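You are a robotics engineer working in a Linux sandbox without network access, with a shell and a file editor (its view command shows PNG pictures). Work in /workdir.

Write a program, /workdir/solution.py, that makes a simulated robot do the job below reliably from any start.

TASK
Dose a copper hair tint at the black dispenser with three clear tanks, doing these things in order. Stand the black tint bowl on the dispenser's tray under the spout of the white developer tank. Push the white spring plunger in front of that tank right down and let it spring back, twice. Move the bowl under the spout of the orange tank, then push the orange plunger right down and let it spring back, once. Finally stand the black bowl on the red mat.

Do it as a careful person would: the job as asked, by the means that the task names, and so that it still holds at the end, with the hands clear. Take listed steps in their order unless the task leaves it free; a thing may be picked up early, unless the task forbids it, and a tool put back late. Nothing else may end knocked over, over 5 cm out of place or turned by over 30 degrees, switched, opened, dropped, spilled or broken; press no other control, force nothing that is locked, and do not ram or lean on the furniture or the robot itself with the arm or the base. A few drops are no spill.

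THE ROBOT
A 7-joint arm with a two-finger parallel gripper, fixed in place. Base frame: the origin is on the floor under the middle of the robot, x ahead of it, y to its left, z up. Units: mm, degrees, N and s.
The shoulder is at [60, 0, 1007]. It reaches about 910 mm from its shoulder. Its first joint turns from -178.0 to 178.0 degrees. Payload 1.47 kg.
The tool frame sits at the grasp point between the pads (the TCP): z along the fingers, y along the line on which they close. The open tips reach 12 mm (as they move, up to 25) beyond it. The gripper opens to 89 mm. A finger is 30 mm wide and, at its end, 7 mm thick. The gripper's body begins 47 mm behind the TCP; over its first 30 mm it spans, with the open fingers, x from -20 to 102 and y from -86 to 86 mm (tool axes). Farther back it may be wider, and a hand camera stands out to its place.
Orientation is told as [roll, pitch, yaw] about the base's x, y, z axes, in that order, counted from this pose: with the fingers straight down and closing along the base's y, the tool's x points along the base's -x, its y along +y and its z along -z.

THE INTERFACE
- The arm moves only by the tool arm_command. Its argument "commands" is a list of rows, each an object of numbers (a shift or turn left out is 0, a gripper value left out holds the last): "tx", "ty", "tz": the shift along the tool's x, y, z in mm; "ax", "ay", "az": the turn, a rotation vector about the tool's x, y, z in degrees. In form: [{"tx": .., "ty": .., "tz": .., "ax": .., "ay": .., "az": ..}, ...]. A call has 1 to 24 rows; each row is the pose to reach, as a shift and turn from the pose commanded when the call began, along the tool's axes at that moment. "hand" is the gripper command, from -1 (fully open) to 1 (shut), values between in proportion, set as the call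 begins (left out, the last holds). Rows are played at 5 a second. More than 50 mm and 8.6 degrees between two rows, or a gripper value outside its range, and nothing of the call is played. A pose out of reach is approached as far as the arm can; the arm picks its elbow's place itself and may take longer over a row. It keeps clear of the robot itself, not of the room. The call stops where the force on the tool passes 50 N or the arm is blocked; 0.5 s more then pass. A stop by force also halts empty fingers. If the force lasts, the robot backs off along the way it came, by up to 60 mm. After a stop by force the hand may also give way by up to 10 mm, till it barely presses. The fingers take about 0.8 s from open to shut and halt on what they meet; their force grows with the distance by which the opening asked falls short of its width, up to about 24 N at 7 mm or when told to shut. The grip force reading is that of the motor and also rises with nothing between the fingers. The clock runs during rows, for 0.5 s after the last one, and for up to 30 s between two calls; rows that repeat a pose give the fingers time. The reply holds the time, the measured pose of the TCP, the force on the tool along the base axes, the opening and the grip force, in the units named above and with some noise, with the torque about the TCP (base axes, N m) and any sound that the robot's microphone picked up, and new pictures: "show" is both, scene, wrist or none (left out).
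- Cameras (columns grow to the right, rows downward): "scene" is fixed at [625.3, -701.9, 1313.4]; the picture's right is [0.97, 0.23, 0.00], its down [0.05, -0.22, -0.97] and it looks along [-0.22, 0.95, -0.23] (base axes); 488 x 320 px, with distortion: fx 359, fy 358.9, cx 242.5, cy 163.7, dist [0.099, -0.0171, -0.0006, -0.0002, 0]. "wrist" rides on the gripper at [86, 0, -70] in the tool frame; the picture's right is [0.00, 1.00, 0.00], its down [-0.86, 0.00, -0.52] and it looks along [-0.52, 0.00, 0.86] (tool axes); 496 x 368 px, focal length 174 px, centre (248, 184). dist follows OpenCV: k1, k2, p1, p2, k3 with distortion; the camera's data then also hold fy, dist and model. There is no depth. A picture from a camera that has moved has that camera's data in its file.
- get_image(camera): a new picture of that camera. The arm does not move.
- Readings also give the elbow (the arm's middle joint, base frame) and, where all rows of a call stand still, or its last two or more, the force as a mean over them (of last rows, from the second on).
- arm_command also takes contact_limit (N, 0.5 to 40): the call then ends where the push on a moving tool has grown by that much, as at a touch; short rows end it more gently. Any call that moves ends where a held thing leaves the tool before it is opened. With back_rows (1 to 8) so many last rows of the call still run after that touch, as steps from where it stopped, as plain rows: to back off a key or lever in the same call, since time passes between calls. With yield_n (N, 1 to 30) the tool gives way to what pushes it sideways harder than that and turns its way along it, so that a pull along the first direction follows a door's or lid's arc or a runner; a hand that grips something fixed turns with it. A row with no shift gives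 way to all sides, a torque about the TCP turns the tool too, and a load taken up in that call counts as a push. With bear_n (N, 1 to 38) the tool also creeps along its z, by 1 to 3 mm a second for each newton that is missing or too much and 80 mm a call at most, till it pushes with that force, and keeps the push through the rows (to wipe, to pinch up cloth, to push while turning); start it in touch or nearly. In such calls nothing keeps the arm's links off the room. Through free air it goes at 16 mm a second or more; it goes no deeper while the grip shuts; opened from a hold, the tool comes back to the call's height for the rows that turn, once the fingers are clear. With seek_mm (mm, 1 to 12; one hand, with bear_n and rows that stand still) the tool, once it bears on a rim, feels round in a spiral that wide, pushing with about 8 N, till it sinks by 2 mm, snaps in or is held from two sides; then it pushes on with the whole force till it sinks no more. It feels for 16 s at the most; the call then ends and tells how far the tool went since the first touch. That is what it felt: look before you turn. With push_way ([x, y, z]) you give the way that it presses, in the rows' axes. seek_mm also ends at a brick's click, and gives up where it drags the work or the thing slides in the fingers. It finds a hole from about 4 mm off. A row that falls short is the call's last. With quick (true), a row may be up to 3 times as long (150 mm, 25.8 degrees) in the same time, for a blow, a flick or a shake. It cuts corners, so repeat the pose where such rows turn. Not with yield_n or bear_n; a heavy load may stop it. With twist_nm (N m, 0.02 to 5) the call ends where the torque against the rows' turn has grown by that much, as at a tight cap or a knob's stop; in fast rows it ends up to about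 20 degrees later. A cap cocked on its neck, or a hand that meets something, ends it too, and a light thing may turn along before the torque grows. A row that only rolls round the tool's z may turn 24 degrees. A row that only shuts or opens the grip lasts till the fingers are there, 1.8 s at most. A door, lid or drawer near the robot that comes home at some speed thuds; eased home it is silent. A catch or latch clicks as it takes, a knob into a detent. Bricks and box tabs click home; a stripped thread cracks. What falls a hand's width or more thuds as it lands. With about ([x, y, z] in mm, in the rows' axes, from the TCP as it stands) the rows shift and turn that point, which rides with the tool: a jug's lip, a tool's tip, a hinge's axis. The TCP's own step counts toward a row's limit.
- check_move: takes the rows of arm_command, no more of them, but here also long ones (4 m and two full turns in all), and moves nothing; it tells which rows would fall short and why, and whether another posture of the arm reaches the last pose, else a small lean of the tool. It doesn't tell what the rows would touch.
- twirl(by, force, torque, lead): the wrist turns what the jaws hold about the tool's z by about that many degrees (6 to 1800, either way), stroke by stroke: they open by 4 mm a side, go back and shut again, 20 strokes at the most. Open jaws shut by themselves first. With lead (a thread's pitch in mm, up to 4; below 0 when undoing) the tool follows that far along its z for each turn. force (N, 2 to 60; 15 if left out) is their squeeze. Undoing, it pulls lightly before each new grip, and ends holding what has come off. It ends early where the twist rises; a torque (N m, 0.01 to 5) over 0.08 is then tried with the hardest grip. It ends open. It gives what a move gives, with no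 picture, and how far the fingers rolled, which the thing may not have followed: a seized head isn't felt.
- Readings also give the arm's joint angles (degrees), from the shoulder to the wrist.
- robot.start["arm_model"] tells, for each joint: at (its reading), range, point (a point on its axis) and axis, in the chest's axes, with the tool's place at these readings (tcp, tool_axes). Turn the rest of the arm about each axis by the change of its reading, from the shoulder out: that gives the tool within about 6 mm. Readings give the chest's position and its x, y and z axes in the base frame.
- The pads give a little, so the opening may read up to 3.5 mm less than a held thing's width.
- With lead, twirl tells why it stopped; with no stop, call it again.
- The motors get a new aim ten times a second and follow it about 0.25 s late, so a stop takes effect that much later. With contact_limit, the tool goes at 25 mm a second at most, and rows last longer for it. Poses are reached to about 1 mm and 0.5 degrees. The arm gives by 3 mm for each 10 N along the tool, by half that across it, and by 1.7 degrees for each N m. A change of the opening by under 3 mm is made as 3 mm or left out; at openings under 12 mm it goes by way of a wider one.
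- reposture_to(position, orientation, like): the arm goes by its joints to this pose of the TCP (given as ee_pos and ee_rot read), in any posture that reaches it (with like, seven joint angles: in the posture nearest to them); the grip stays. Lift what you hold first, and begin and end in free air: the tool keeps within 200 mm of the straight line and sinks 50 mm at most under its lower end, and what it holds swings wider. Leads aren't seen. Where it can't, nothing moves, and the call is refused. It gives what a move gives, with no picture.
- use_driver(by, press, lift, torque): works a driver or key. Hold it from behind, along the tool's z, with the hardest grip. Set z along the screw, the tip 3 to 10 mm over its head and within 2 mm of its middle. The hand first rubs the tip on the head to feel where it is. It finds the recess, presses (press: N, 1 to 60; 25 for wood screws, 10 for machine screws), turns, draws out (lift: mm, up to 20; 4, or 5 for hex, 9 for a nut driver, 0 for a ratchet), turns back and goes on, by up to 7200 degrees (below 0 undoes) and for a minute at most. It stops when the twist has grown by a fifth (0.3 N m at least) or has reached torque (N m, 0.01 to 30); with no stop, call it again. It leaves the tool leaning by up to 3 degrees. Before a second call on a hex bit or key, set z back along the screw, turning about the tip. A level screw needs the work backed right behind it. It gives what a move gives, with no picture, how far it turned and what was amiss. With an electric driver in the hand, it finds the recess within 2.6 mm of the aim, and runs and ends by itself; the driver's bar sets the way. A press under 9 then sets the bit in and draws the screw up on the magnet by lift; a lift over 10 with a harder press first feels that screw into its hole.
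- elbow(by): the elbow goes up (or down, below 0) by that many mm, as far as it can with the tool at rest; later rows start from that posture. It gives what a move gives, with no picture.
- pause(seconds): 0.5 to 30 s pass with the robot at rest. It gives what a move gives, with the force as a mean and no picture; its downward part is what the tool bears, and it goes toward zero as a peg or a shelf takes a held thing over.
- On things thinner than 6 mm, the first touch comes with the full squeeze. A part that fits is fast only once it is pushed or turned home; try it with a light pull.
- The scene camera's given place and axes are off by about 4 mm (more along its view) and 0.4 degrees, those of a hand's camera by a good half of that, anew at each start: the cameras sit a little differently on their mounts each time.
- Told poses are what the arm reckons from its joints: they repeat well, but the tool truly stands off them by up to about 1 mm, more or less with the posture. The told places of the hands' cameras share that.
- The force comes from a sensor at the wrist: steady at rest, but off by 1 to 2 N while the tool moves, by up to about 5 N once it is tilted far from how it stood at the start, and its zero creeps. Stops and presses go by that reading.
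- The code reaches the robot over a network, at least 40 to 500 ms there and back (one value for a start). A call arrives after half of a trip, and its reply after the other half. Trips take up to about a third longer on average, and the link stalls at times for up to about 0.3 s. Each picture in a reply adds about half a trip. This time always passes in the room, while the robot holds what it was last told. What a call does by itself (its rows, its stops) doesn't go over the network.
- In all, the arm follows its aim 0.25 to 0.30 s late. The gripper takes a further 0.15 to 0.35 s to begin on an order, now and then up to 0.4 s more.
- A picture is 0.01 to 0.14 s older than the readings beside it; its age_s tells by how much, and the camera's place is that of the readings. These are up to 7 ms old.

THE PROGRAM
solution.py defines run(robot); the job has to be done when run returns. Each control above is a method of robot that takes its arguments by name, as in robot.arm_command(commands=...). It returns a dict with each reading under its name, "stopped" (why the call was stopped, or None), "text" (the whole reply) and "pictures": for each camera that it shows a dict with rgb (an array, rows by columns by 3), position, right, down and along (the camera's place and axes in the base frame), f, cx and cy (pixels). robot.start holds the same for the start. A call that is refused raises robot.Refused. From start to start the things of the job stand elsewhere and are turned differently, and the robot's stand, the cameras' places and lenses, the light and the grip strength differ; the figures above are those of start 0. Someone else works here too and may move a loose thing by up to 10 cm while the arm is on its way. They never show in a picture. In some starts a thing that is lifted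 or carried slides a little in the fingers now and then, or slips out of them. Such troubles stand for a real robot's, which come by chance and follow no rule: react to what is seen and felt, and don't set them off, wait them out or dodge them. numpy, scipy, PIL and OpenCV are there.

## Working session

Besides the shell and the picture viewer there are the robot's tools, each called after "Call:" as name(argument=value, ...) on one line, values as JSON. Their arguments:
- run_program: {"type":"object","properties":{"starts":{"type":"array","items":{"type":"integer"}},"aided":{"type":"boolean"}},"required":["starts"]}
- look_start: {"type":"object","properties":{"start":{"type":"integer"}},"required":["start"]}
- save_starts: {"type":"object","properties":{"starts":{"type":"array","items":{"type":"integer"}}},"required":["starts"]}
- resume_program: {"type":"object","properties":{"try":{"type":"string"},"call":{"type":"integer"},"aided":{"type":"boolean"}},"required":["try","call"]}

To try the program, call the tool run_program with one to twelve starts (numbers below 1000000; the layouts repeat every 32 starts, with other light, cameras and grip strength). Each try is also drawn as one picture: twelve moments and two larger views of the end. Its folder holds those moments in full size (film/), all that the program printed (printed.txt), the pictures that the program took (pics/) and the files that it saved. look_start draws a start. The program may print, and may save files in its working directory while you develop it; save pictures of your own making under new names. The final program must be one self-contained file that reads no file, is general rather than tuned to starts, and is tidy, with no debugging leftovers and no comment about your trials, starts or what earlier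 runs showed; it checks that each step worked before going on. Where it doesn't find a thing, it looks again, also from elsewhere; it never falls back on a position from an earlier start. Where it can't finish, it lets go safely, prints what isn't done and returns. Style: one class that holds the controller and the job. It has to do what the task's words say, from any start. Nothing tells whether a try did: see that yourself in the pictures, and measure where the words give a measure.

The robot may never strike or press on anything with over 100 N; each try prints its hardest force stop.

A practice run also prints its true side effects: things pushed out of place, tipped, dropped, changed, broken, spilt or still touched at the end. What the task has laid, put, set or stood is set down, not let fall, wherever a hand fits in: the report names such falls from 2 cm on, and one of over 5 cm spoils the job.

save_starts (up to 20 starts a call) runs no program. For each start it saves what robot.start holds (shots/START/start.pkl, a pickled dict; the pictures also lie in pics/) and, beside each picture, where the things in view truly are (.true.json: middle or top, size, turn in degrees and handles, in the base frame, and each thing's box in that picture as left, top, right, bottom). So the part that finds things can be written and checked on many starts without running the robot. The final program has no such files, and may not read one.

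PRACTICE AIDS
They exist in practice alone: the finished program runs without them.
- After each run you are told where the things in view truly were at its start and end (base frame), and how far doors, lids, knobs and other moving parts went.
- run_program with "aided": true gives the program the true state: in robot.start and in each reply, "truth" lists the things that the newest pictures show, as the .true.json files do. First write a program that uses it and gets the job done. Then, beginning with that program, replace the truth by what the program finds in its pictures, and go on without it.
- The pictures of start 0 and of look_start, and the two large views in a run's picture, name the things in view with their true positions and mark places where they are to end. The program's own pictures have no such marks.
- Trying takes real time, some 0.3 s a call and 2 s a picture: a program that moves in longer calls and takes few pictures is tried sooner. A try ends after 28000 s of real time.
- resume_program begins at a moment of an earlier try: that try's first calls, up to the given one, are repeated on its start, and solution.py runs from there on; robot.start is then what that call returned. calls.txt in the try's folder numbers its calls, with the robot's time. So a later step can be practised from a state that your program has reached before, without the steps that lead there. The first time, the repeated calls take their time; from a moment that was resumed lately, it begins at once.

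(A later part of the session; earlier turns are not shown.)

```bash
cd /workdir && ls && wc -l core.py aided.py && cat core.py
```

```text
aided.py
base.py
clear.py
core.py
geo.py
kin.py
mont.py
pics
rect.py
runs
shots
solution.py
start0
summ.py
summ2.py
t_dbg.py
t_plan.py
t_plan2.py
v
  246 core.py
  122 aided.py
  368 total
import cv2
import numpy as np
from scipy.spatial.transform import Rotation

UP = np.array([0.0, 0.0, 1.0])


class Job:
    COUNTER, TRAY, MAT = 880.0, 892.0, 887.0
    PITCH = 145.0
    CAP_TOP, STROKE = 1120.0, 22.0
    RIM_R, FOOT_R, BOWL_H, SLOPE = 60.0, 43.0, 51.0, 18.0
    SWING, BEARING = 47.0, 27.0
    ROOM = np.array([
        [[-90, -365, 0], [1600, 200, 892]],
        [[-70, 88, 880], [360, 150, 1032]],
        [[-70, -36, 1032], [360, 150, 1077]],
        [[-48, 48, 1077], [338, 146, 1265]],
        [[-2000, 180, 0], [2000, 400, 2500]],
        [[-50, 20, 1370], [1600, 200, 2000]],
        [[400, -165, 880], [600, 150, 940]],
        [[440, -105, 880], [560, 150, 1190]],
        [[600, -330, 880], [1600, 200, 960]]], float)
    HAND = np.array([
        [0, 0, -20, 20], [0, 28, -70, 25], [0, -28, -70, 25], [0, 22, -105, 31], [0, -22, -105, 31],
        [0, 10, -140, 39], [0, -10, -140, 39], [0, 0, -175, 50], [0, 0, -215, 48], [0, 0, -250, 55],
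        [-42, 0, -101, 26], [86, 0, -78, 24]], float)

    def __init__(self, robot):
        self.robot = robot
        self.reply = robot.start
        self.aim = self.measured()
        self.station = np.eye(4)
        self.tag = ''
        model, chest = robot.start["arm_model"], np.array(robot.start["chest position"])
        self.zero, self.limits = np.array(model["at"]), np.array(model["range"])
        self.axes = np.array(model["axis"]) / np.linalg.norm(model["axis"], axis=1)[:, None]
        self.pivots = np.array(model["point"]) + chest
        self.tool = self.pose(np.array(model["tcp"]) + chest,
                              Rotation.from_matrix(np.array(model["tool_axes"]).T).as_matrix())

    # ---- geometry
    @staticmethod
    def pose(place, turn=np.eye(3)):
        pose = np.eye(4)
        pose[:3, :3], pose[:3, 3] = turn, place
        return pose

    @staticmethod
    def yawed(place, degrees):
        return Job.pose(place, Rotation.from_euler("z", degrees, degrees=True).as_matrix())

    @staticmethod
    def shifted(pose, shift):
        return Job.pose(pose[:3, 3] + shift, pose[:3, :3])

    @staticmethod
    def wrap(degrees):
        return (degrees + 180.0) % 360.0 - 180.0

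    @staticmethod
    def gap(a, b):
        return (np.linalg.norm(a[:3, 3] - b[:3, 3]),
                np.degrees(Rotation.from_matrix(a[:3, :3].T @ b[:3, :3]).magnitude()))

    @staticmethod
    def between(a, b, parts):
        """Poses (..., 4, 4) from a (left out) to b in equal parts."""
        turn = Rotation.from_matrix(np.swapaxes(a[..., :3, :3], -1, -2) @ b[..., :3, :3]).as_rotvec()
        for share in np.arange(1, parts + 1) / parts:
            pose = a + share * (b - a)
            pose[..., :3, :3] = a[..., :3, :3] @ Rotation.from_rotvec(share * turn).as_matrix()
            yield pose

    # ---- arm model
    def forward(self, joints):
        count = len(joints)
        chain = np.tile(np.linalg.inv(self.station), (count, 1, 1))
        link = np.tile(np.eye(4), (count, 1, 1))
        pivots, axes = [], []
        for axis, pivot, angle in zip(self.axes, self.pivots, np.radians(joints - self.zero).T):
            axes.append(chain[:, :3, :3] @ axis)
            pivots.append(chain[:, :3, :3] @ pivot + chain[:, :3, 3])
            link[:, :3, :3] = Rotation.from_rotvec(angle[:, None] * axis).as_matrix()
            link[:, :3, 3] = pivot - link[:, :3, :3] @ pivot
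            chain = chain @ link
        return chain @ self.tool, np.stack(pivots, 1), np.stack(axes, 1)

    def follow(self, joints, goals, rounds, free=np.ones(7)):
        for _ in range(rounds):
            tools, pivots, axes = self.forward(joints)
            lever = np.cross(axes, tools[:, None, :3, 3] - pivots) / 300
            slope = np.concatenate([lever, axes], 2) * free[:, None]
            turn = Rotation.from_matrix(goals[:, :3, :3] @ tools[:, :3, :3].transpose(0, 2, 1)).as_rotvec()
            miss = np.concatenate([(goals - tools)[:, :3, 3] / 300, turn], 1)
            normal = slope.transpose(0, 2, 1) @ slope + 1e-4 * np.eye(6)
            step = np.degrees(slope @ np.linalg.solve(normal, miss[..., None]))[..., 0]
            joints = joints + step / np.maximum(1, np.abs(step).max(1, keepdims=True) / 25)
        return joints

    def comfort(self, joints, goals=None, extra=(), detail=False):
        """How well postures keep off joint ends, the room and the robot itself: below 0 is unusable."""
        tools, pivots, axes = self.forward(joints)
        slope = np.concatenate([np.cross(axes, tools[:, None, :3, 3] - pivots) / 300, axes], 2)
        agility = np.sqrt(np.abs(np.linalg.eigvalsh(slope.transpose(0, 2, 1) @ slope)[:, 0]))
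        shoulder, elbow, wrist = pivots[:, 0], pivots[:, 3], pivots[:, 4]
        hand = self.HAND[:, :3] @ tools[:, :3, :3].transpose(0, 2, 1) + tools[:, None, :3, 3]
        forearm = [elbow + share * (wrist - elbow) for share in (1.0, 0.75, 0.5, 0.25, 0.0)]
        balls = np.concatenate([hand, np.stack(forearm, 1)], 1)
        radii = np.concatenate([self.HAND[:, 3], [65, 70, 80, 95, 110]])
        boxes = np.concatenate([self.ROOM, np.reshape(extra, (-1, 2, 3))])
        outside = np.maximum(np.maximum(boxes[:, 0] - balls[:, :, None], balls[:, :, None] - boxes[:, 1]), 0)
        room = np.linalg.norm(outside, axis=3).min(2) - radii
        near, size = balls[:, :len(self.HAND) + 1], radii[:len(self.HAND) + 1]
        body = [(shoulder - 200 * UP, 75), (shoulder - 100 * UP, 75), (shoulder, 110), ((shoulder + elbow) / 2, 90)]
        own = np.min([(np.linalg.norm(near - at[:, None], axis=2) - size - r).min(1) for at, r in body], 0)
        ends = np.minimum(joints - self.limits[:, 0], self.limits[:, 1] - joints).min(1)
        marks = [(ends - 8) / 30, (joints[:, 3] - 35) / 30, (agility - 0.06) / 0.12,
                 (room[:, :len(self.HAND)].min(1) - 3) / 5, (room[:, len(self.HAND):].min(1) - 10) / 50,
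                 own / 60, (elbow[:, 2] - shoulder[:, 2] - 80) / 120]
        if goals is not None:
            marks.append(2 - np.abs(goals - tools)[:, :3].dot([30, 30, 30, 1]).max(1) / 2)
        if detail: return np.round(marks,1).T
        return np.minimum(np.min(marks, 0), 1.0)

    def postures(self, goals):
        """Elbow-up postures for each goal, with various elbow swings and both ways of the wrist."""
        shoulder = self.forward(self.zero[None])[1][0, 0]
        wrists = (goals[:, :3, 3] - 250 * goals[:, :3, 2] - shoulder) @ self.station[:3, :3].T
        heading = np.degrees(np.arctan2(wrists[:, 1], wrists[:, 0]))
        seeds = np.array([[-0.8 * swing, 0, swing, 120, twist, bend, 0] for swing in (-60, -40, -20, 0, 20, 40, 60)
                          for twist, bend in ((-60, 60), (60, 60), (0, 10), (-110, 10), (110, 10), (-50, -30), (50, -30))], float)
        joints = (seeds[None] + heading[:, None, None] * np.eye(7)[0]).reshape(-1, 7)
        owner = np.repeat(np.arange(len(goals)), len(seeds))
        joints = self.follow(joints, goals[owner], 22, free=np.array([1, 1, 0.3, 1, 1, 1, 1]))
        joints[:, [0, 2, 4, 6]] = self.wrap(joints[:, [0, 2, 4, 6]])
        return joints, owner

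    def choose(self, routes, costs, extra=()):
        """The route (tool poses) and the posture at its first pose that suit the arm best."""
        routes, now = np.array(routes), np.array(self.reply["joint angles"])
        starts, owner = self.postures(routes[:, 0])
        onward = np.tile(now, (len(routes), 1))
        for goals in self.between(self.forward(onward)[0], routes[:, 0], 12):
            onward = self.follow(onward, goals, 2)
        starts, owner = np.concatenate([starts, onward]), np.concatenate([owner, np.arange(len(routes))])
        worst = self.comfort(starts, routes[owner, 0], extra)
        keep = worst > 0
        starts, owner, worst = starts[keep], owner[keep], worst[keep]
        if not keep.any():
            return None
        joints = starts
        for leg in range(1, routes.shape[1]):
            a, b = routes[owner, leg - 1], routes[owner, leg]
            parts = int(np.abs(a - b)[:, :3].dot([80, 80, 80, 1]).max() // 35) + 1
            for goals in self.between(a, b, parts):
                joints = self.follow(joints, goals, 2)
                worst = np.minimum(worst, self.comfort(joints, goals))
        merit = worst - np.array(costs)[owner] - np.abs(starts - now).sum(1) / 1500
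        for best in np.argsort(-merit):
            if worst[best] > 0:
                way = self.transit(now, starts[best], extra)
                if way is not None:
                    self.dbg=(round(float(worst[best]),2),np.round(starts[best]),np.round(joints[best]),len(way))
                    return owner[best], way
        return None

    def transit(self, start, end, extra):
        """Postures that lead from one posture to another through free air."""
        shares = np.linspace(0, 1, 25)[:, None]
        middle = (start + end) / 2
        raised = [np.array([middle[0] + middle[2], -20, 0, bend, 0, 200 - bend, middle[6]]) for bend in (100, 80)]
        for way in [[start, end]] + [[start, via, end] for via in raised]:
            joints = np.concatenate([a + shares * (b - a) for a, b in zip(way, way[1:])])
            marks = self.comfort(joints, None, extra, True)
            tips = self.forward(joints)[0][:, :3, 3]
            if marks[:, 3].min() >= min(4, marks[0, 3], marks[-1, 3]) - 0.5 and marks[:, 4:6].min() > min(0, marks[0, 4:6].min()) - 0.01 \
                    and tips[:, 2].min() > min(tips[0, 2], tips[-1, 2]) - 30:
                return way
        return None

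    # ---- motion
    def measured(self):
        turn = Rotation.from_euler("xyz", self.reply["ee_rot"], degrees=True).as_matrix()
        return self.pose(self.reply["ee_pos"], turn @ np.diag([-1.0, 1.0, -1.0]))

    def here(self):
        return np.linalg.inv(self.station) @ self.aim

    def log(self, tag):
        r=self.reply
        if r['pictures']:
            import pickle
            self.rec=getattr(self,'rec',0)+1
            pickle.dump((self.tag,r),open(f'rec{self.rec:03d}.pkl','wb'))
        print(f"{r['clock']:6.1f} {tag:10s}", np.round((np.linalg.inv(self.station)@self.measured())[:3,3],1), 'q', np.round(r['joint angles']).astype(int), 'F', r['wrist_force'], r['wrist_torque'], 'op', r['opening'], r['finger_force'], r['stopped'] or '', [l for l in r['text'].split('\n') if 'sound' in l or 'hear' in l] or '')

    def move(self, poses, step=35.0, turn=6.0, settle=0, show=None, **options):
        rows, last = [], self.aim
        for pose in poses:
            goal = self.station @ pose
            far, wide = self.gap(last, goal)
            rows += self.between(last, goal, int(max(far / step, wide / turn)) + 1)
            last = goal
        rows += [last] * settle
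        while rows:
            batch, rows = rows[:24], rows[24:]
            commands = []
            for goal in np.linalg.inv(self.aim) @ batch:
                values = np.concatenate([goal[:3, 3], Rotation.from_matrix(goal[:3, :3]).as_rotvec(degrees=True)])
                commands.append(dict(zip(("tx", "ty", "tz", "ax", "ay", "az"), values.tolist())))
            if show and not rows: options['show']=show
            self.reply = self.robot.arm_command(commands=commands, **options)
            self.log('move')
            far, wide = self.gap(self.measured(), batch[-1])
            exact = not self.reply["stopped"] and far < 2.5 and wide < 1.0
            self.aim = batch[-1] if exact else self.measured()
            if not exact and not self.reply['stopped']: print(self.reply['text'])
            if self.reply["stopped"] or far > 8.0 or wide > 3.0:
                return False
        return True

    def fingers(self, opening, **k):
        return self.move([], settle=6, hand=float(1 - opening / 44.5), **k)

    def travel(self, way):
        for start, end in zip(way, way[1:]):
            parts = int(np.abs(end - start).max() // 70) + 1
            for joints in np.linspace(start, end, parts + 1)[1:]:
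                goal = self.station @ self.forward(joints[None])[0][0]
                turn = Rotation.from_matrix(goal[:3, :3] @ np.diag([-1.0, 1.0, -1.0])).as_euler("xyz", degrees=True)
                self.reply = self.robot.reposture_to(position=goal[:3, 3].tolist(), orientation=turn.tolist(), like=joints.tolist())
                self.aim = self.measured()
                self.log('repost'); print('      wanted', np.round(joints).astype(int))

    # ---- grips
    def grip(self, foot, bearing, side, swing=47):
        """Tool pose that pinches the wall of a bowl standing at foot, at that bearing from the front."""
        slope, swing = np.radians([self.SLOPE, swing])
        out = np.array([0.0, -1.0, 0.0])
        wall = out * np.sin(slope) + UP * np.cos(slope)
        along = np.array([side, 0.0, 0.0])
        z = along * np.sin(swing) - wall * np.cos(swing)
        x = along * np.cos(swing) + wall * np.sin(swing)
        place = (self.RIM_R - 3.5) * out + self.BOWL_H * UP - 3 * along
        return self.yawed(foot, bearing) @ self.pose(place, np.stack([x, np.cross(z, x), z], 1))
```

```bash
cd /workdir && cat aided.py && cat geo.py rect.py mont.py
```

```text
    GRIPS = [(side * bearing, side, swing) for side in (1, -1) for bearing, swing in ((17, 50), (27, 48), (35, 48))]

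    def truth(self):
        th={}
        for t in self.reply.get('truth') or []:
            if t['name']=='tint bowl' and np.linalg.norm((np.linalg.inv(self.station)@np.r_[t['centre'],1])[:2])>600 and hasattr(self,'ok'): continue
            th.setdefault(t['name'],t)
        return th

    def find_bowl(self, show='wrist'):
        if show: self.reply = self.robot.get_image(camera=show) if False else self.reply
        b=self.truth()['tint bowl'];inv=np.linalg.inv(self.station)
        tab=b['yaw']-np.degrees(np.arctan2(self.station[1,0],self.station[0,0]))
        c=(inv@np.r_[b['centre'],1])[:3]-15*np.array([np.cos(np.radians(tab)),np.sin(np.radians(tab)),0]);c[2]=b['foot_top_z'][0]
        print('      bowl','%.1f %.1f'%tuple(c[:2]),'z',np.mean(b['foot_top_z'])-25.5,'tab',round(self.wrap(tab+90)),'tilt',b['tilt'])
        return c,self.wrap(tab+90)

    def backed(self, grip):
        return self.shifted(grip, -45 * grip[:3, 2])

    def overlook(self, grip, foot):
        return self.shifted(self.backed(grip), [0, min(0, -70 - foot[1]), 70])

    def route(self, foot, pick, goal, put, side, swing):
        a, b = self.grip(foot, pick, side, swing), self.grip(goal, put, side, swing)
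        level = max(foot[2], goal[2]) + 7
        out = 0 if abs(self.wrap(pick - put)) < 10 else -130
        return [self.overlook(a, foot), self.backed(a), a,
                self.grip([foot[0], foot[1], level], pick, side, swing),
                self.grip([foot[0], min(foot[1], out), level], pick, side, swing),
                self.grip([goal[0], min(goal[1], out), level], put, side, swing),
                self.grip([goal[0], goal[1], level], put, side, swing), b, self.backed(b), self.overlook(b, goal)]

    def carry(self, foot, tab, goal):
        options=[]
        for bearing, side, swing in self.grips:
            picks=[bearing] if foot[1]>-100 else bearing+np.arange(-150,151,15)
            for pick in picks:
                puts=[bearing] if goal[1]>-100 else bearing+np.arange(-120,121,15)
                for put in puts:
                    if -75<side*self.wrap(tab-pick)<50: continue
                    if goal[1]>-100 and abs(self.wrap(tab-pick+put))>150: continue
                    options.append((pick,put,side,swing))
        k=self.choose([self.route(foot,a,goal,b,s,w) for a,b,s,w in options],[abs(a-b)/600 for a,b,s,w in options])
        pick,put,side,swing=options[k[0]]
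        print('plan',options[k[0]],self.dbg)
        self.travel(k[1])
        self.tag='overlook';self.fingers(34,show='both')
        foot,tab=self.find_bowl()
        self.SLOPE={18:20,20:16,16:18}[self.SLOPE];print('slope',self.SLOPE)
        r=self.route(foot,pick,goal,put,side,swing)
        self.tag='backed';self.move([r[1]],settle=1,show='wrist');self.find_bowl()
        self.tag='around';self.move([r[2]],step=8,contact_limit=6,settle=1,show='wrist');self.find_bowl()
        self.tag='shut';self.fingers(0,show='wrist');self.find_bowl()
        self.tag='lifted';self.move([r[3]],step=6,settle=4,show='wrist');self.find_bowl()
        self.tag='carried';self.move(r[4:6],step=15,turn=4,settle=1,show='wrist');self.find_bowl()
        self.tag='over';self.move(r[6:7],step=15,turn=4,settle=3,show='wrist');self.find_bowl()
        self.tag='down';self.move([self.shifted(r[7],-6*UP)],step=2,contact_limit=3)
        self.tag='open';self.fingers(34,show='wrist');self.find_bowl()
        self.tag='backed2';self.move(r[8:9],step=12,settle=1,show='wrist')
        self.tag='overlook2';self.move(r[9:],settle=1,show='both')
        self.used=(put,side,swing)
        return self.find_bowl()

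    def press(self, x, times):
        put,side,swing=self.used
        turn=self.grip([0,0,0],put,side,swing)[:3,:3]
        corners=np.array([[a,b,25] for a in (-15,15) for b in (-7,7)])@turn.T
        low=corners[np.argmin(corners[:,2])]
        touch=self.pose(np.array([x,0,self.CAP_TOP])-low,turn)
        r=[self.shifted(touch,[0,-110,30]),self.shifted(touch,[0,0,30]),self.shifted(touch,[0,0,-24])]
        self.tag='prepress'
        self.move(r[:1],hand=1,settle=1,show='wrist')
        self.tag='hover'
        self.move(r[1:2],settle=1,show='wrist')
        for i in range(times):
            self.move([self.shifted(touch,[0,0,6])],settle=1)
            self.tag='pressed'
            self.move([self.shifted(touch,[0,0,-55])],step=3,contact_limit=18,show='wrist')
            print([ (t['name'],t['now']) for t in self.reply.get('truth') or [] if 'pump' in t['name']])
            self.move([self.shifted(touch,[0,0,10])],step=8,settle=4)
        self.move(r[1::-1],settle=1)

    def view(self, eye, target, roll):
        along=np.subtract(target,eye)/np.linalg.norm(np.subtract(target,eye))
        right=np.cross(along,UP);right/=np.linalg.norm(right)
        down=np.cross(along,right)
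        camera=self.pose(eye,Rotation.from_rotvec(along*roll,degrees=True).as_matrix()@np.stack([right,down,along],1))
        p=self.robot.start['pictures']['wrist']
        mount=np.linalg.inv(self.first)@self.pose(p['position'],np.stack([p['right'],p['down'],p['along']],1))
        mount[:3,:3]=Rotation.from_matrix(mount[:3,:3]).as_matrix()
        return camera@np.linalg.inv(mount)

    def survey(self):
        for sign in (1,-1):
            opts=[(x,y,sign*roll) for x in (0,90,180) for y in (-220,-280) for roll in (40,65,90,115)]
            k=self.choose([[self.view([x,y,1260],[90,-130,950],roll)] for x,y,roll in opts],[abs(x-90)/600+abs(abs(r)-90)/150+abs(y+280)/600 for x,y,r in opts])
            print('survey',k and opts[k[0]],self.dbg)
            if k:
                self.travel(k[1]);self.tag='survey';self.fingers(0,show='both')

    def run(self):
        th=self.truth()
        R=self.yawed([0,0,0],th['heat mat']['yaw'])[:3,:3]
        o=(np.array(th['cream developer pump']['centre'])+np.array(th['copper tint pump']['centre'])-R@[145,0,0])/2;o[2]=0
        self.station=self.pose(o,R);self.ok=1
        self.first=self.aim;self.survey()
        A,B=np.array([0,-4,892.]),np.array([145,-4,892.])
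        self.grips=[]
        for g in self.GRIPS:
            if self.choose([self.route(A,g[0],B,*g)],[0]) and self.dbg[0]>0.4: self.grips.append(g)
        print(self.grips)
        b=self.carry(*self.find_bowl(),A)
        self.press(0,2)
        b=self.carry(*b,B)
        self.press(145,1)
        self.carry(*b,np.array([220,-236,887.]))


def run(robot):
    Job(robot).run()
import pickle,json,numpy as np,cv2
def load(i):
    s=pickle.load(open(f'/workdir/shots/{i}/start.pkl','rb'))
    th={}
    for c in ('scene','wrist'):
        for t in json.load(open(f'/workdir/shots/{i}/pics/000_{c}.true.json'))['things']:
            th.setdefault(t['name'],t)
    y=np.radians(th['heat mat']['yaw'])
    R=np.array([[np.cos(y),-np.sin(y),0],[np.sin(y),np.cos(y),0],[0,0,1]])
    a=np.array(th['cream developer pump']['centre'],float);b=np.array(th['copper tint pump']['centre'],float)-R@[145,0,0]
    o=(a+b)/2;o[2]=0
    return s,th,R,o
def proj(p,P):
    P=np.atleast_2d(P)-p['position']
    x=P@p['right'];y=P@p['down'];z=P@p['along']
    x=x/z;y=y/z
    d=p.get('dist')
    if d is not None:
        r2=x*x+y*y;k=1+d[0]*r2+d[1]*r2*r2+d[4]*r2**3
        x,y=x*k+2*d[2]*x*y+d[3]*(r2+2*x*x),y*k+d[2]*(r2+2*y*y)+2*d[3]*x*y
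    return np.stack([p['cx']+p['f']*x,p['cy']+p.get('fy',p['f'])*y],1)
def ray(p,u,v):
    K=np.array([[p['f'],0,p['cx']],[0,p.get('fy',p['f']),p['cy']],[0,0,1]])
    d=p.get('dist')
    x,y=cv2.undistortPoints(np.array([[[u,v]]],float),K,np.array(d) if d is not None else None)[0,0]
    r=x*np.array(p['right'])+y*np.array(p['down'])+np.array(p['along'])
    return r/np.linalg.norm(r)
def tri(obs):
    A=np.zeros((3,3));b=np.zeros(3)
    for o,r in obs:
        M=np.eye(3)-np.outer(r,r);A+=M;b+=M@o
    X=np.linalg.solve(A,b)
    return X,[round(np.linalg.norm(np.cross(X-o,r)),1) for o,r in obs]
from geo import *
from mont import mont
def rectify(p,O,A,Bv,ar,br,sc=3,grid=20):
    a=np.arange(ar[0],ar[1],1/sc);b=np.arange(br[1],br[0],-1/sc)
    aa,bb=np.meshgrid(a,b)
    P=O+aa.reshape(-1,1)*np.array(A)+bb.reshape(-1,1)*np.array(Bv)
    uv=proj(p,P).astype(np.float32)-0.5
    im=cv2.remap(p['rgb'][...,::-1].copy(),uv[:,0].reshape(aa.shape),uv[:,1].reshape(aa.shape),cv2.INTER_CUBIC)
    if grid:
      for g in range(int(np.ceil(ar[0]/grid))*grid,ar[1],grid):
        for h in range(int(np.ceil(br[0]/grid))*grid,br[1],grid):
            cv2.circle(im,(int((g-ar[0])*sc),int((br[1]-h)*sc)),2 if g and h else 3,(0,255,0) if g and h else (0,0,255),-1)
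    return im
def pic(path):
    p=json.load(open(path+'.json'));p={k:(np.array(v) if isinstance(v,list) else v) for k,v in p.items()}
    p['rgb']=cv2.imread(path+'.png')[...,::-1].copy();return p
import sys,cv2,numpy as np
def mont(files,cols,out,scale=1.0,labels=None):
    ims=[cv2.imread(f) if isinstance(f,str) else f for f in files]
    ims=[cv2.resize(i,None,fx=scale,fy=scale,interpolation=cv2.INTER_CUBIC if scale>1 else cv2.INTER_AREA) for i in ims]
    h=max(i.shape[0] for i in ims);w=max(i.shape[1] for i in ims)
    rows=(len(ims)+cols-1)//cols
    M=np.zeros((rows*h,cols*w,3),np.uint8)
    for k,i in enumerate(ims):
        r,c=divmod(k,cols);M[r*h:r*h+i.shape[0],c*w:c*w+i.shape[1]]=i
        if labels: cv2.putText(M,str(labels[k]),(c*w+4,r*h+16),0,0.55,(0,255,255),2)
    cv2.imwrite(out,M)
```

```bash
cd /workdir && cut -c1-230 runs/005_start1/printed.txt | head -90
```

```text
survey (90, -280, 90) (1.0, array([-60., -13.,  10., 115.,  -1.,  38.,  47.]), array([-60., -13.,  10., 115.,  -1.,  38.,  47.]), 2)
   1.9 repost     [  44.  -399.9 1218.4] q [-71 -15   4  97  -1  78  73] F [0.1, -0.5, 0.4] [0.08, 0.01, 0.01] op 89.0 0.0  
      wanted [-71 -15   5  98   0  78  73]
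   3.5 repost     [  52.5 -233.  1165.7] q [-59 -13   8 115  -2  38  48] F [0.0, -0.1, 0.2] [0.03, 0.0, 0.01] op 89.0 0.0  
      wanted [-60 -13  10 115  -1  38  47]
   6.6 move       [  52.7 -233.  1165.9] q [-59 -13   8 115  -1  38  48] F [-0.3, 0.0, -0.1] [-0.02, -0.04, 0.02] op 0.0 19.7  
survey (0, -280, -90) (0.99, array([ -88.,   10.,   21.,   83.,   38.,   87., -137.]), array([ -88.,   10.,   21.,   83.,   38.,   87., -137.]), 2)
   9.0 repost     [  66.9 -248.3 1141. ] q [-66  -5  10 104  12  55 -14] F [-0.2, 0.1, -0.2] [-0.03, -0.03, -0.01] op 0.0 19.5  
      wanted [-69  -5  12 104  12  54 -14]
  11.0 repost     [  65.6 -251.2 1138.5] q [-66   2   4  94  26  71 -76] F [0.1, 0.2, -0.4] [-0.03, -0.01, -0.02] op 0.0 19.6  
      wanted [-79   2  17  94  25  71 -76]
  13.1 repost     [  58.4 -255.9 1168. ] q [ -83    9   15   83   40   87 -138] F [0.2, 0.0, 0.0] [0.0, 0.02, -0.01] op 0.0 20.4  
      wanted [ -88   10   21   83   38   87 -137]
  15.0 move       [  58.3 -255.6 1168.1] q [ -83    9   15   83   40   87 -138] F [0.0, 0.2, -0.2] [-0.02, -0.01, -0.03] op 0.0 20.3  
[(17, 1, 50)]
      bowl 2.5 -266.4 z 880.0 tab -64 tilt 0
plan (np.int64(47), 17, 1, 50) (0.66, array([-24., -30., -37., 149.,  42.,  15., -49.]), array([ 92., -30., -97., 112.,  89., -58., -62.]), 2)
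  17.3 repost     [  60.9 -276.7 1126.1] q [-55 -10 -10 116  41  51 -94] F [-0.2, 0.1, -0.1] [-0.02, -0.03, -0.01] op 0.0 20.4  
      wanted [-54 -11 -11 116  41  51 -94]
  19.0 repost     [  25.  -338.8 1028. ] q [-24 -30 -36 149  43  15 -50] F [-0.5, 0.0, 0.3] [0.01, -0.01, 0.03] op 0.0 19.6  
      wanted [-24 -30 -37 149  42  15 -49]
  21.5 move       [  25.1 -338.8 1028.1] q [-24 -30 -36 149  43  15 -50] F [-0.3, 0.3, 0.0] [-0.03, -0.01, -0.01] op 33.9 0.1  
      bowl 2.5 -266.4 z 880.0 tab -64 tilt 0
slope 20
  22.9 move       [  26.1 -339.4  958.5] q [  0 -32 -59 151  56   4 -69] F [-0.3, 0.4, -0.1] [-0.05, -0.03, -0.02] op 33.9 0.1  
      bowl 2.5 -266.4 z 880.0 tab -64 tilt 0
  25.7 move       [  42.1 -307.4  931.9] q [ 24 -37 -77 146  59  -7 -75] F [-0.5, 0.2, -0.1] [-0.03, -0.05, 0.01] op 33.9 0.1  
      bowl 2.5 -266.4 z 880.0 tab -64 tilt 0
  28.2 move       [  42.  -307.3  931.8] q [ 24 -37 -77 146  59  -7 -75] F [-0.3, 0.1, 0.0] [-0.04, 0.0, 0.0] op 9.0 28.4  
      bowl 2.7 -264.9 z 884.5 tab -66 tilt 5
  30.5 move       [  41.8 -307.4  950.1] q [ 17 -32 -71 146  59  -2 -72] F [-0.3, 0.2, -0.7] [-0.06, -0.03, -0.02] op 9.0 28.2  
      bowl 2.7 -264.9 z 902.5 tab -66 tilt 5
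  33.5 move       [  13.5 -185.   950.2] q [  84  -37 -100  129   67  -55  -43] F [-0.4, 0.2, -0.5] [-0.04, -0.01, 0.03] op 9.0 27.2  
      bowl 0.9 -128.6 z 902.5 tab -96 tilt 5
  36.6 move       [ 13.9 -59.5 949.3] q [ 114  -49 -115   98   72  -61  -56] F [-0.4, 0.2, -0.6] [-0.05, -0.01, 0.01] op 9.0 28.1  
      bowl 1.9 -3.6 z 901.5 tab -96 tilt 4
  38.5 move       [ 13.8 -59.4 942.9] q [ 114  -50 -115   98   71  -61  -55] F [-0.1, -0.1, 0.8] [-0.04, 0.0, -0.01] op 9.0 27.3 stopped in row 6: the force on the tool changed by as much as was asked; the commanded pose now lies 
  40.8 move       [ 13.8 -59.3 942.9] q [ 114  -50 -115   98   71  -61  -55] F [-0.3, 0.4, 0.0] [-0.03, -0.02, 0.01] op 33.6 0.0  
      bowl 0.9 -1.8 z 892.0 tab -97 tilt 0
  42.6 move       [-16.6 -78.6 970. ] q [ 110  -44 -110  106   74  -63  -52] F [-0.2, 0.2, -0.2] [-0.04, -0.03, 0.0] op 33.6 0.1  
  44.1 move       [ -17.1 -144.4 1039.7] q [ 89 -32 -94 114  86 -58 -59] F [-0.1, 0.2, -0.2] [-0.05, -0.02, -0.01] op 33.6 0.0  
      bowl 0.9 -1.8 z 892.0 tab -97 tilt 0
  46.1 move       [  -8.4 -116.8 1178. ] q [105 -36 -95  76  97 -72 -90] F [-0.3, 0.4, -0.2] [-0.06, -0.03, -0.01] op 0.0 22.7  
  47.5 move       [  -8.5  -40.6 1177.5] q [ 145  -52 -109   25   86  -79 -112] F [-0.6, 0.0, -0.4] [-0.06, -0.09, 0.05] op 0.0 22.7  
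clock: 47.5
ee_pos: [604.4, -366.5, 1177.5]
ee_rot: [-29.9, 46.0, 84.6]
wrist_force: [-0.6, 0.0, -0.4]
wrist_torque: [-0.06, -0.09, 0.05]
opening: 0.0
finger_force: 22.7
joint angles: [145.1, -51.6, -108.6, 24.9, 85.8, -78.8, -111.6]
elbow: [285.0, -96.0, 1175.9]
out of reach, approached as far as the arm can: row 3 (row 3: the arm is stretched; short by 6.0 mm and 0.0 degrees)
joints allow a turn about the tool's z of: [290.0, -70.0]
chest position: [-0.0, 0.3, 1006.9]
chest axes: [[1.0, 0.0001, 0.0], [-0.0001, 1.0, 0.0], [0.0, 0.0, 1.0]]
  48.5 move       [  -9.3  -38.6 1175.9] q [ 146  -52 -109   23   85  -79 -112] F [0.1, 0.6, -0.2] [-0.08, 0.0, -0.05] op 0.0 22.3  
clock: 48.5
ee_pos: [606.4, -365.7, 1175.9]
ee_rot: [-29.9, 46.1, 84.6]
wrist_force: [0.1, 0.6, -0.2]
wrist_torque: [-0.08, 0.0, -0.05]
opening: 0.0
finger_force: 22.3
joint angles: [146.4, -52.2, -108.8, 23.0, 85.1, -78.7, -112.3]
elbow: [289.0, -92.0, 1173.0]
out of reach, approached as far as the arm can: row 1 (row 1: the arm is stretched; short by 19.0 mm and 0.0 degrees)
joints allow a turn about the tool's z of: [290.0, -70.0]
chest position: [-0.0, 0.3, 1006.9]
chest axes: [[1.0, 0.0, 0.0], [0.0, 1.0, 0.0], [0.0, 0.0, 1.0]]
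  54.1 move       [  -8.   -18.9 1130. ] q [ 135  -50 -111   50   87  -73  -93] F [-0.2, -0.6, 9.4] [-0.13, -0.11, 0.0] op 0.0 22.9 stopped in row 24: the force on the tool changed by as much as was asked; the commanded pose now l
[('cream developer pump', 16.5), ('copper tint pump', -0.0), ('brown tint pump', -0.0)]
  55.1 move       [  -7.4  -15.9 1138.7] q [ 147  -55 -113   25   86  -76 -109] F [-2.5, -0.3, 6.7] [-0.11, 0.0, -0.01] op 0.0 23.0  
clock: 55.1
ee_pos: [629.1, -367.6, 1138.7]
ee_rot: [-29.2, 46.1, 85.1]
wrist_force: [-2.5, -0.3, 6.7]
wrist_torque: [-0.11, 0.0, -0.01]
opening: 0.0
finger_force: 23.0
joint angles: [147.3, -55.3, -112.7, 24.8, 86.4, -75.6, -108.8]
elbow: [298.1, -96.3, 1156.9]
out of reach, approached as far as the arm can: row 2 (row 2: the arm is stretched; short by 4.0 mm and 0.0 degrees)
joints allow a turn about the tool's z of: [280.0, -70.0]
chest position: [-0.2, 0.4, 1006.9]
chest axes: [[1.0, 0.0, 0.0002], [0.0, 1.0, -0.0001], [-0.0002, 0.0001, 1.0]]
  56.0 move       [  -7.4  -15.9 1139.2] q [ 148  -56 -113   24   86  -76 -109] F [-1.4, -1.3, 6.5] [-0.14, -0.03, -0.02] op 0.0 22.9  
clock: 56.0
ee_pos: [629.1, -367.6, 1139.2]
```

```bash
cd /workdir && cut -c1-230 runs/005_start12/printed.txt | grep -v wanted | head -80; ls runs/005_start12 runs/005_start12/film
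```

```text
survey (180, -280, 90) (1.0, array([-35., -10.,  31., 106., -34.,  65., 119.]), array([-35., -10.,  31., 106., -34.,  65., 119.]), 2)
   2.1 repost     [ 120.3 -255.8 1168.3] q [-33 -10  29 106 -35  65 120] F [0.2, -1.1, 0.0] [0.12, 0.04, -0.02] op 88.8 0.1  
   5.2 move       [ 120.2 -255.5 1168.4] q [-33 -10  29 106 -35  65 120] F [-0.2, -1.3, 0.0] [0.14, 0.0, 0.01] op 0.0 20.1  
survey (90, -280, -90) (1.0, array([-40., -14.,  15., 113.,  32.,  50., -91.]), array([-40., -14.,  15., 113.,  32.,  50., -91.]), 2)
   7.5 repost     [ 121.9 -261.2 1143. ] q [-33 -11  24 108 -19  61  67] F [-0.1, -0.8, 0.3] [0.12, 0.02, 0.01] op 0.0 20.4  
   9.4 repost     [ 118.7 -261.2 1136.1] q [-34 -12  20 110  -2  58  15] F [-0.2, -0.2, 0.7] [0.04, 0.03, -0.01] op 0.0 20.1  
  11.4 repost     [ 119.2 -252.  1144.8] q [-34 -13  15 112  14  54 -38] F [0.0, 0.2, 1.2] [-0.02, 0.09, -0.04] op 0.0 20.5  
  13.4 repost     [ 128.5 -234.2 1164.9] q [-38 -14  13 113  32  50 -91] F [-0.2, 0.5, 1.2] [-0.07, 0.1, -0.07] op 0.0 20.1  
  15.3 move       [ 128.5 -234.2 1164.8] q [-38 -14  13 113  32  50 -91] F [-0.2, 0.5, 1.1] [-0.07, 0.1, -0.07] op 0.0 20.2  
[(35, 1, 48), (-17, -1, 50), (-27, -1, 48), (-35, -1, 48)]
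      bowl 27.3 -219.8 z 880.0 tab -119 tilt 0
plan (np.int64(-2), -17, -1, 50) (0.92, array([ -20.,  -10.,    4.,  133.,   70.,   37., -119.]), array([ -13.,   13.,   -2.,  107.,   64.,   25., -102.]), 2)
  18.8 repost     [  62.4 -287.2 1028.1] q [ -19  -10    3  133   70   37 -119] F [-0.1, 0.9, 1.4] [-0.16, 0.16, -0.11] op 0.0 20.7  
  21.3 move       [  62.3 -287.1 1028.4] q [ -19  -10    3  133   70   37 -119] F [0.0, 0.7, 1.5] [-0.15, 0.17, -0.09] op 34.0 0.0  
      bowl 27.3 -219.8 z 880.0 tab -119 tilt 0
slope 20
  22.9 move       [  62.1 -286.7  958.2] q [ -17   -4    2  136   85   32 -138] F [-0.1, 0.8, 1.1] [-0.13, 0.13, -0.11] op 34.0 0.0  
      bowl 27.3 -219.8 z 880.0 tab -119 tilt 0
  25.7 move       [  27.8 -275.6  931.8] q [ -15    4    4  130   91   29 -142] F [-0.2, 0.8, 1.2] [-0.14, 0.12, -0.11] op 34.0 0.1  
      bowl 27.3 -219.8 z 880.0 tab -119 tilt 0
  28.6 move       [  28.1 -275.6  931.6] q [ -15    4    4  130   91   29 -142] F [-0.3, 0.6, 1.4] [-0.12, 0.16, -0.1] op 8.2 24.8  
      bowl 26.6 -217.6 z 884.5 tab -119 tilt 4
  31.0 move       [  28.  -275.6  950.6] q [ -15    2    4  130   88   30 -138] F [-0.2, 0.5, 0.7] [-0.09, 0.15, -0.08] op 8.2 25.6  
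      bowl 26.6 -217.6 z 903.5 tab -119 tilt 4
  33.6 move       [ -13.7 -184.3  950.5] q [ -11   18    5  112   91   14 -129] F [0.0, 0.5, 0.9] [-0.06, 0.2, -0.08] op 8.2 24.9  
      bowl -0.5 -128.2 z 903.5 tab -134 tilt 4
  36.9 move       [-13.3 -58.2 950.4] q [ -14   36   -2   87   72   24 -112] F [-0.4, 0.6, 0.9] [-0.06, 0.17, -0.11] op 8.2 24.9  
      bowl 0.9 -2.3 z 903.0 tab -134 tilt 4
  39.2 move       [-12.8 -58.3 942.7] q [ -14   36   -1   87   73   23 -114] F [-0.2, 0.5, 1.9] [-0.05, 0.16, -0.07] op 8.2 25.1 stopped in row 7: the force on the tool changed by as much as was asked; the commanded pose now lies 
  41.7 move       [-12.8 -58.3 942.8] q [ -14   36   -1   87   73   23 -114] F [-0.3, 0.5, 1.4] [-0.07, 0.17, -0.08] op 34.3 0.1  
      bowl 1.4 -0.4 z 892.0 tab -135 tilt 0
  43.6 move       [ 15.9 -78.4 969.7] q [ -16   28   -1   95   73   24 -115] F [-0.2, 0.5, 1.1] [-0.07, 0.15, -0.09] op 34.3 0.1  
  45.2 move       [  15.7 -144.9 1039.9] q [ -11   12   -2  108   65   23 -105] F [0.1, 0.5, 1.2] [-0.07, 0.18, -0.08] op 34.3 0.0  
      bowl 1.4 -0.4 z 892.0 tab -135 tilt 0
  47.4 move       [   8.1 -115.6 1177.9] q [-10  13  -8  88  43  38 -79] F [0.1, 0.6, 1.2] [-0.09, 0.18, -0.09] op 0.0 18.0  
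  49.4 move       [   8.    -6.1 1178.1] q [-19  40  -8  49  43  52 -75] F [-0.2, 0.6, 1.5] [-0.08, 0.17, -0.1] op 0.0 18.4  
  50.7 move       [   7.7   -6.6 1153.3] q [-18  38  -7  55  44  48 -79] F [0.2, 0.3, 1.3] [-0.05, 0.2, -0.06] op 0.0 18.8  
  55.5 move       [   8.9   -7.1 1133.3] q [-19  35  -4  64  48  40 -86] F [-1.1, 0.3, 9.5] [-0.05, 0.1, -0.08] op 0.0 19.3 stopped in row 20: the force on the tool changed by as much as was asked; the commanded pose now lies on t
[('cream developer pump', 12.4), ('copper tint pump', -0.0), ('brown tint pump', -0.0)]
  57.9 move       [   7.8   -5.  1147.9] q [-19  39  -7  54  43  49 -77] F [-0.1, 0.4, 1.5] [-0.07, 0.18, -0.08] op 0.0 18.7  
clock: 57.9
ee_pos: [818.2, -228.2, 1147.9]
ee_rot: [28.0, 45.5, -131.0]
wrist_force: [-0.1, 0.4, 1.5]
mean force: [-0.1, 0.53, 1.56]
wrist_torque: [-0.07, 0.18, -0.08]
opening: 0.0
finger_force: 18.7
joint angles: [-18.9, 39.1, -6.9, 53.5, 42.8, 49.0, -77.0]
elbow: [270.9, -79.1, 1201.9]
joints allow a turn about the tool's z of: [250.0, -100.0]
chest position: [-0.1, -0.0, 1007.0]
chest axes: [[1.0, 0.0, 0.0], [0.0, 1.0, 0.0], [0.0, 0.0, 1.0]]
  59.0 move       [   7.9   -5.1 1154.7] q [-19  38  -7  54  43  48 -78] F [-0.1, 0.4, 1.2] [-0.06, 0.17, -0.09] op 0.0 18.6  
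  63.8 move       [   8.5   -5.7 1133.2] q [-19  35  -4  63  47  40 -85] F [-1.2, 0.2, 9.8] [-0.08, 0.17, -0.08] op 0.0 18.5 stopped in row 20: the force on the tool changed by as much as was asked; the commanded pose now lies on 
[('cream developer pump', 12.3), ('copper tint pump', -0.0), ('brown tint pump', -0.0)]
  66.2 move       [   7.4   -4.5 1147.5] q [-19  39  -6  54  42  48 -77] F [-0.1, 0.8, 1.7] [-0.07, 0.14, -0.08] op 0.0 18.7  
clock: 66.2
ee_pos: [818.9, -228.3, 1147.5]
ee_rot: [28.2, 45.8, -131.1]
wrist_force: [-0.1, 0.8, 1.7]
mean force: [-0.12, 0.71, 1.84]
wrist_torque: [-0.07, 0.14, -0.08]
opening: 0.0
finger_force: 18.7
joint angles: [-19.3, 38.9, -5.9, 54.1, 42.5, 48.3, -77.0]
elbow: [269.9, -80.0, 1202.1]
joints allow a turn about the tool's z of: [250.0, -100.0]
chest position: [-0.1, -0.0, 1007.0]
chest axes: [[1.0, 0.0, 0.0], [0.0, 1.0, 0.0], [0.0, 0.0, 1.0]]
  68.2 move       [   8.6 -115.6 1178.4] q [-13  13  -5  88  42  38 -79] F [0.2, 0.5, 1.1] [-0.07, 0.19, -0.08] op 0.0 18.8  
plan (-17, -17, -1, 50) (1.0, array([ -14.,   12.,    0.,  108.,   65.,   22., -104.]), array([ -29.,    3.,   -2.,  118.,   67.,   36., -117.]), 2)
  69.8 repost     [  17.8 -144.3 1040.2] q [ -15   12    2  108   65   22 -105] F [0.3, 0.5, 1.5] [-0.07, 0.23, -0.07] op 0.0 18.4  
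  72.3 move       [  17.6 -144.5 1039.7] q [ -15   12    2  108   65   22 -105] F [0.0, 0.5, 1.5] [-0.08, 0.22, -0.08] op 34.0 0.1  
      bowl 1.4 -0.4 z 892.0 tab -135 tilt 0
slope 16
  74.0 move       [ 16.8 -79.1 977. ] q [ -19   28    2   95   69   24 -110] F [-15.0, 11.9, 8.8] [-1.1, -0.6, -1.07] op 33.3 0.0  
clock: 74.0
ee_pos: [759.5, -182.2, 977.0]
ee_rot: [27.3, 47.1, -132.5]
runs/005_start12:
calls.txt
film
film.png
pics
printed.txt
rec001.pkl
rec002.pkl
rec003.pkl
rec004.pkl
rec005.pkl
rec006.pkl
rec007.pkl
rec008.pkl
rec009.pkl
rec010.pkl
rec011.pkl
rec012.pkl
rec013.pkl
rec014.pkl
rec015.pkl
rec016.pkl
rec017.pkl
rec018.pkl
rec019.pkl
rec020.pkl
rec021.pkl
rec022.pkl
rec023.pkl
rec024.pkl
rec025.pkl
rec026.pkl
rec027.pkl
rec028.pkl
rec029.pkl
solution.py

runs/005_start12/film:
00_0s.png
01_11s.png
02_21s.png
03_29s.png
04_39s.png
05_51s.png
06_64s.png
07_72s.png
08_85s.png
09_91s.png
10_100s.png
11_109s.png
```

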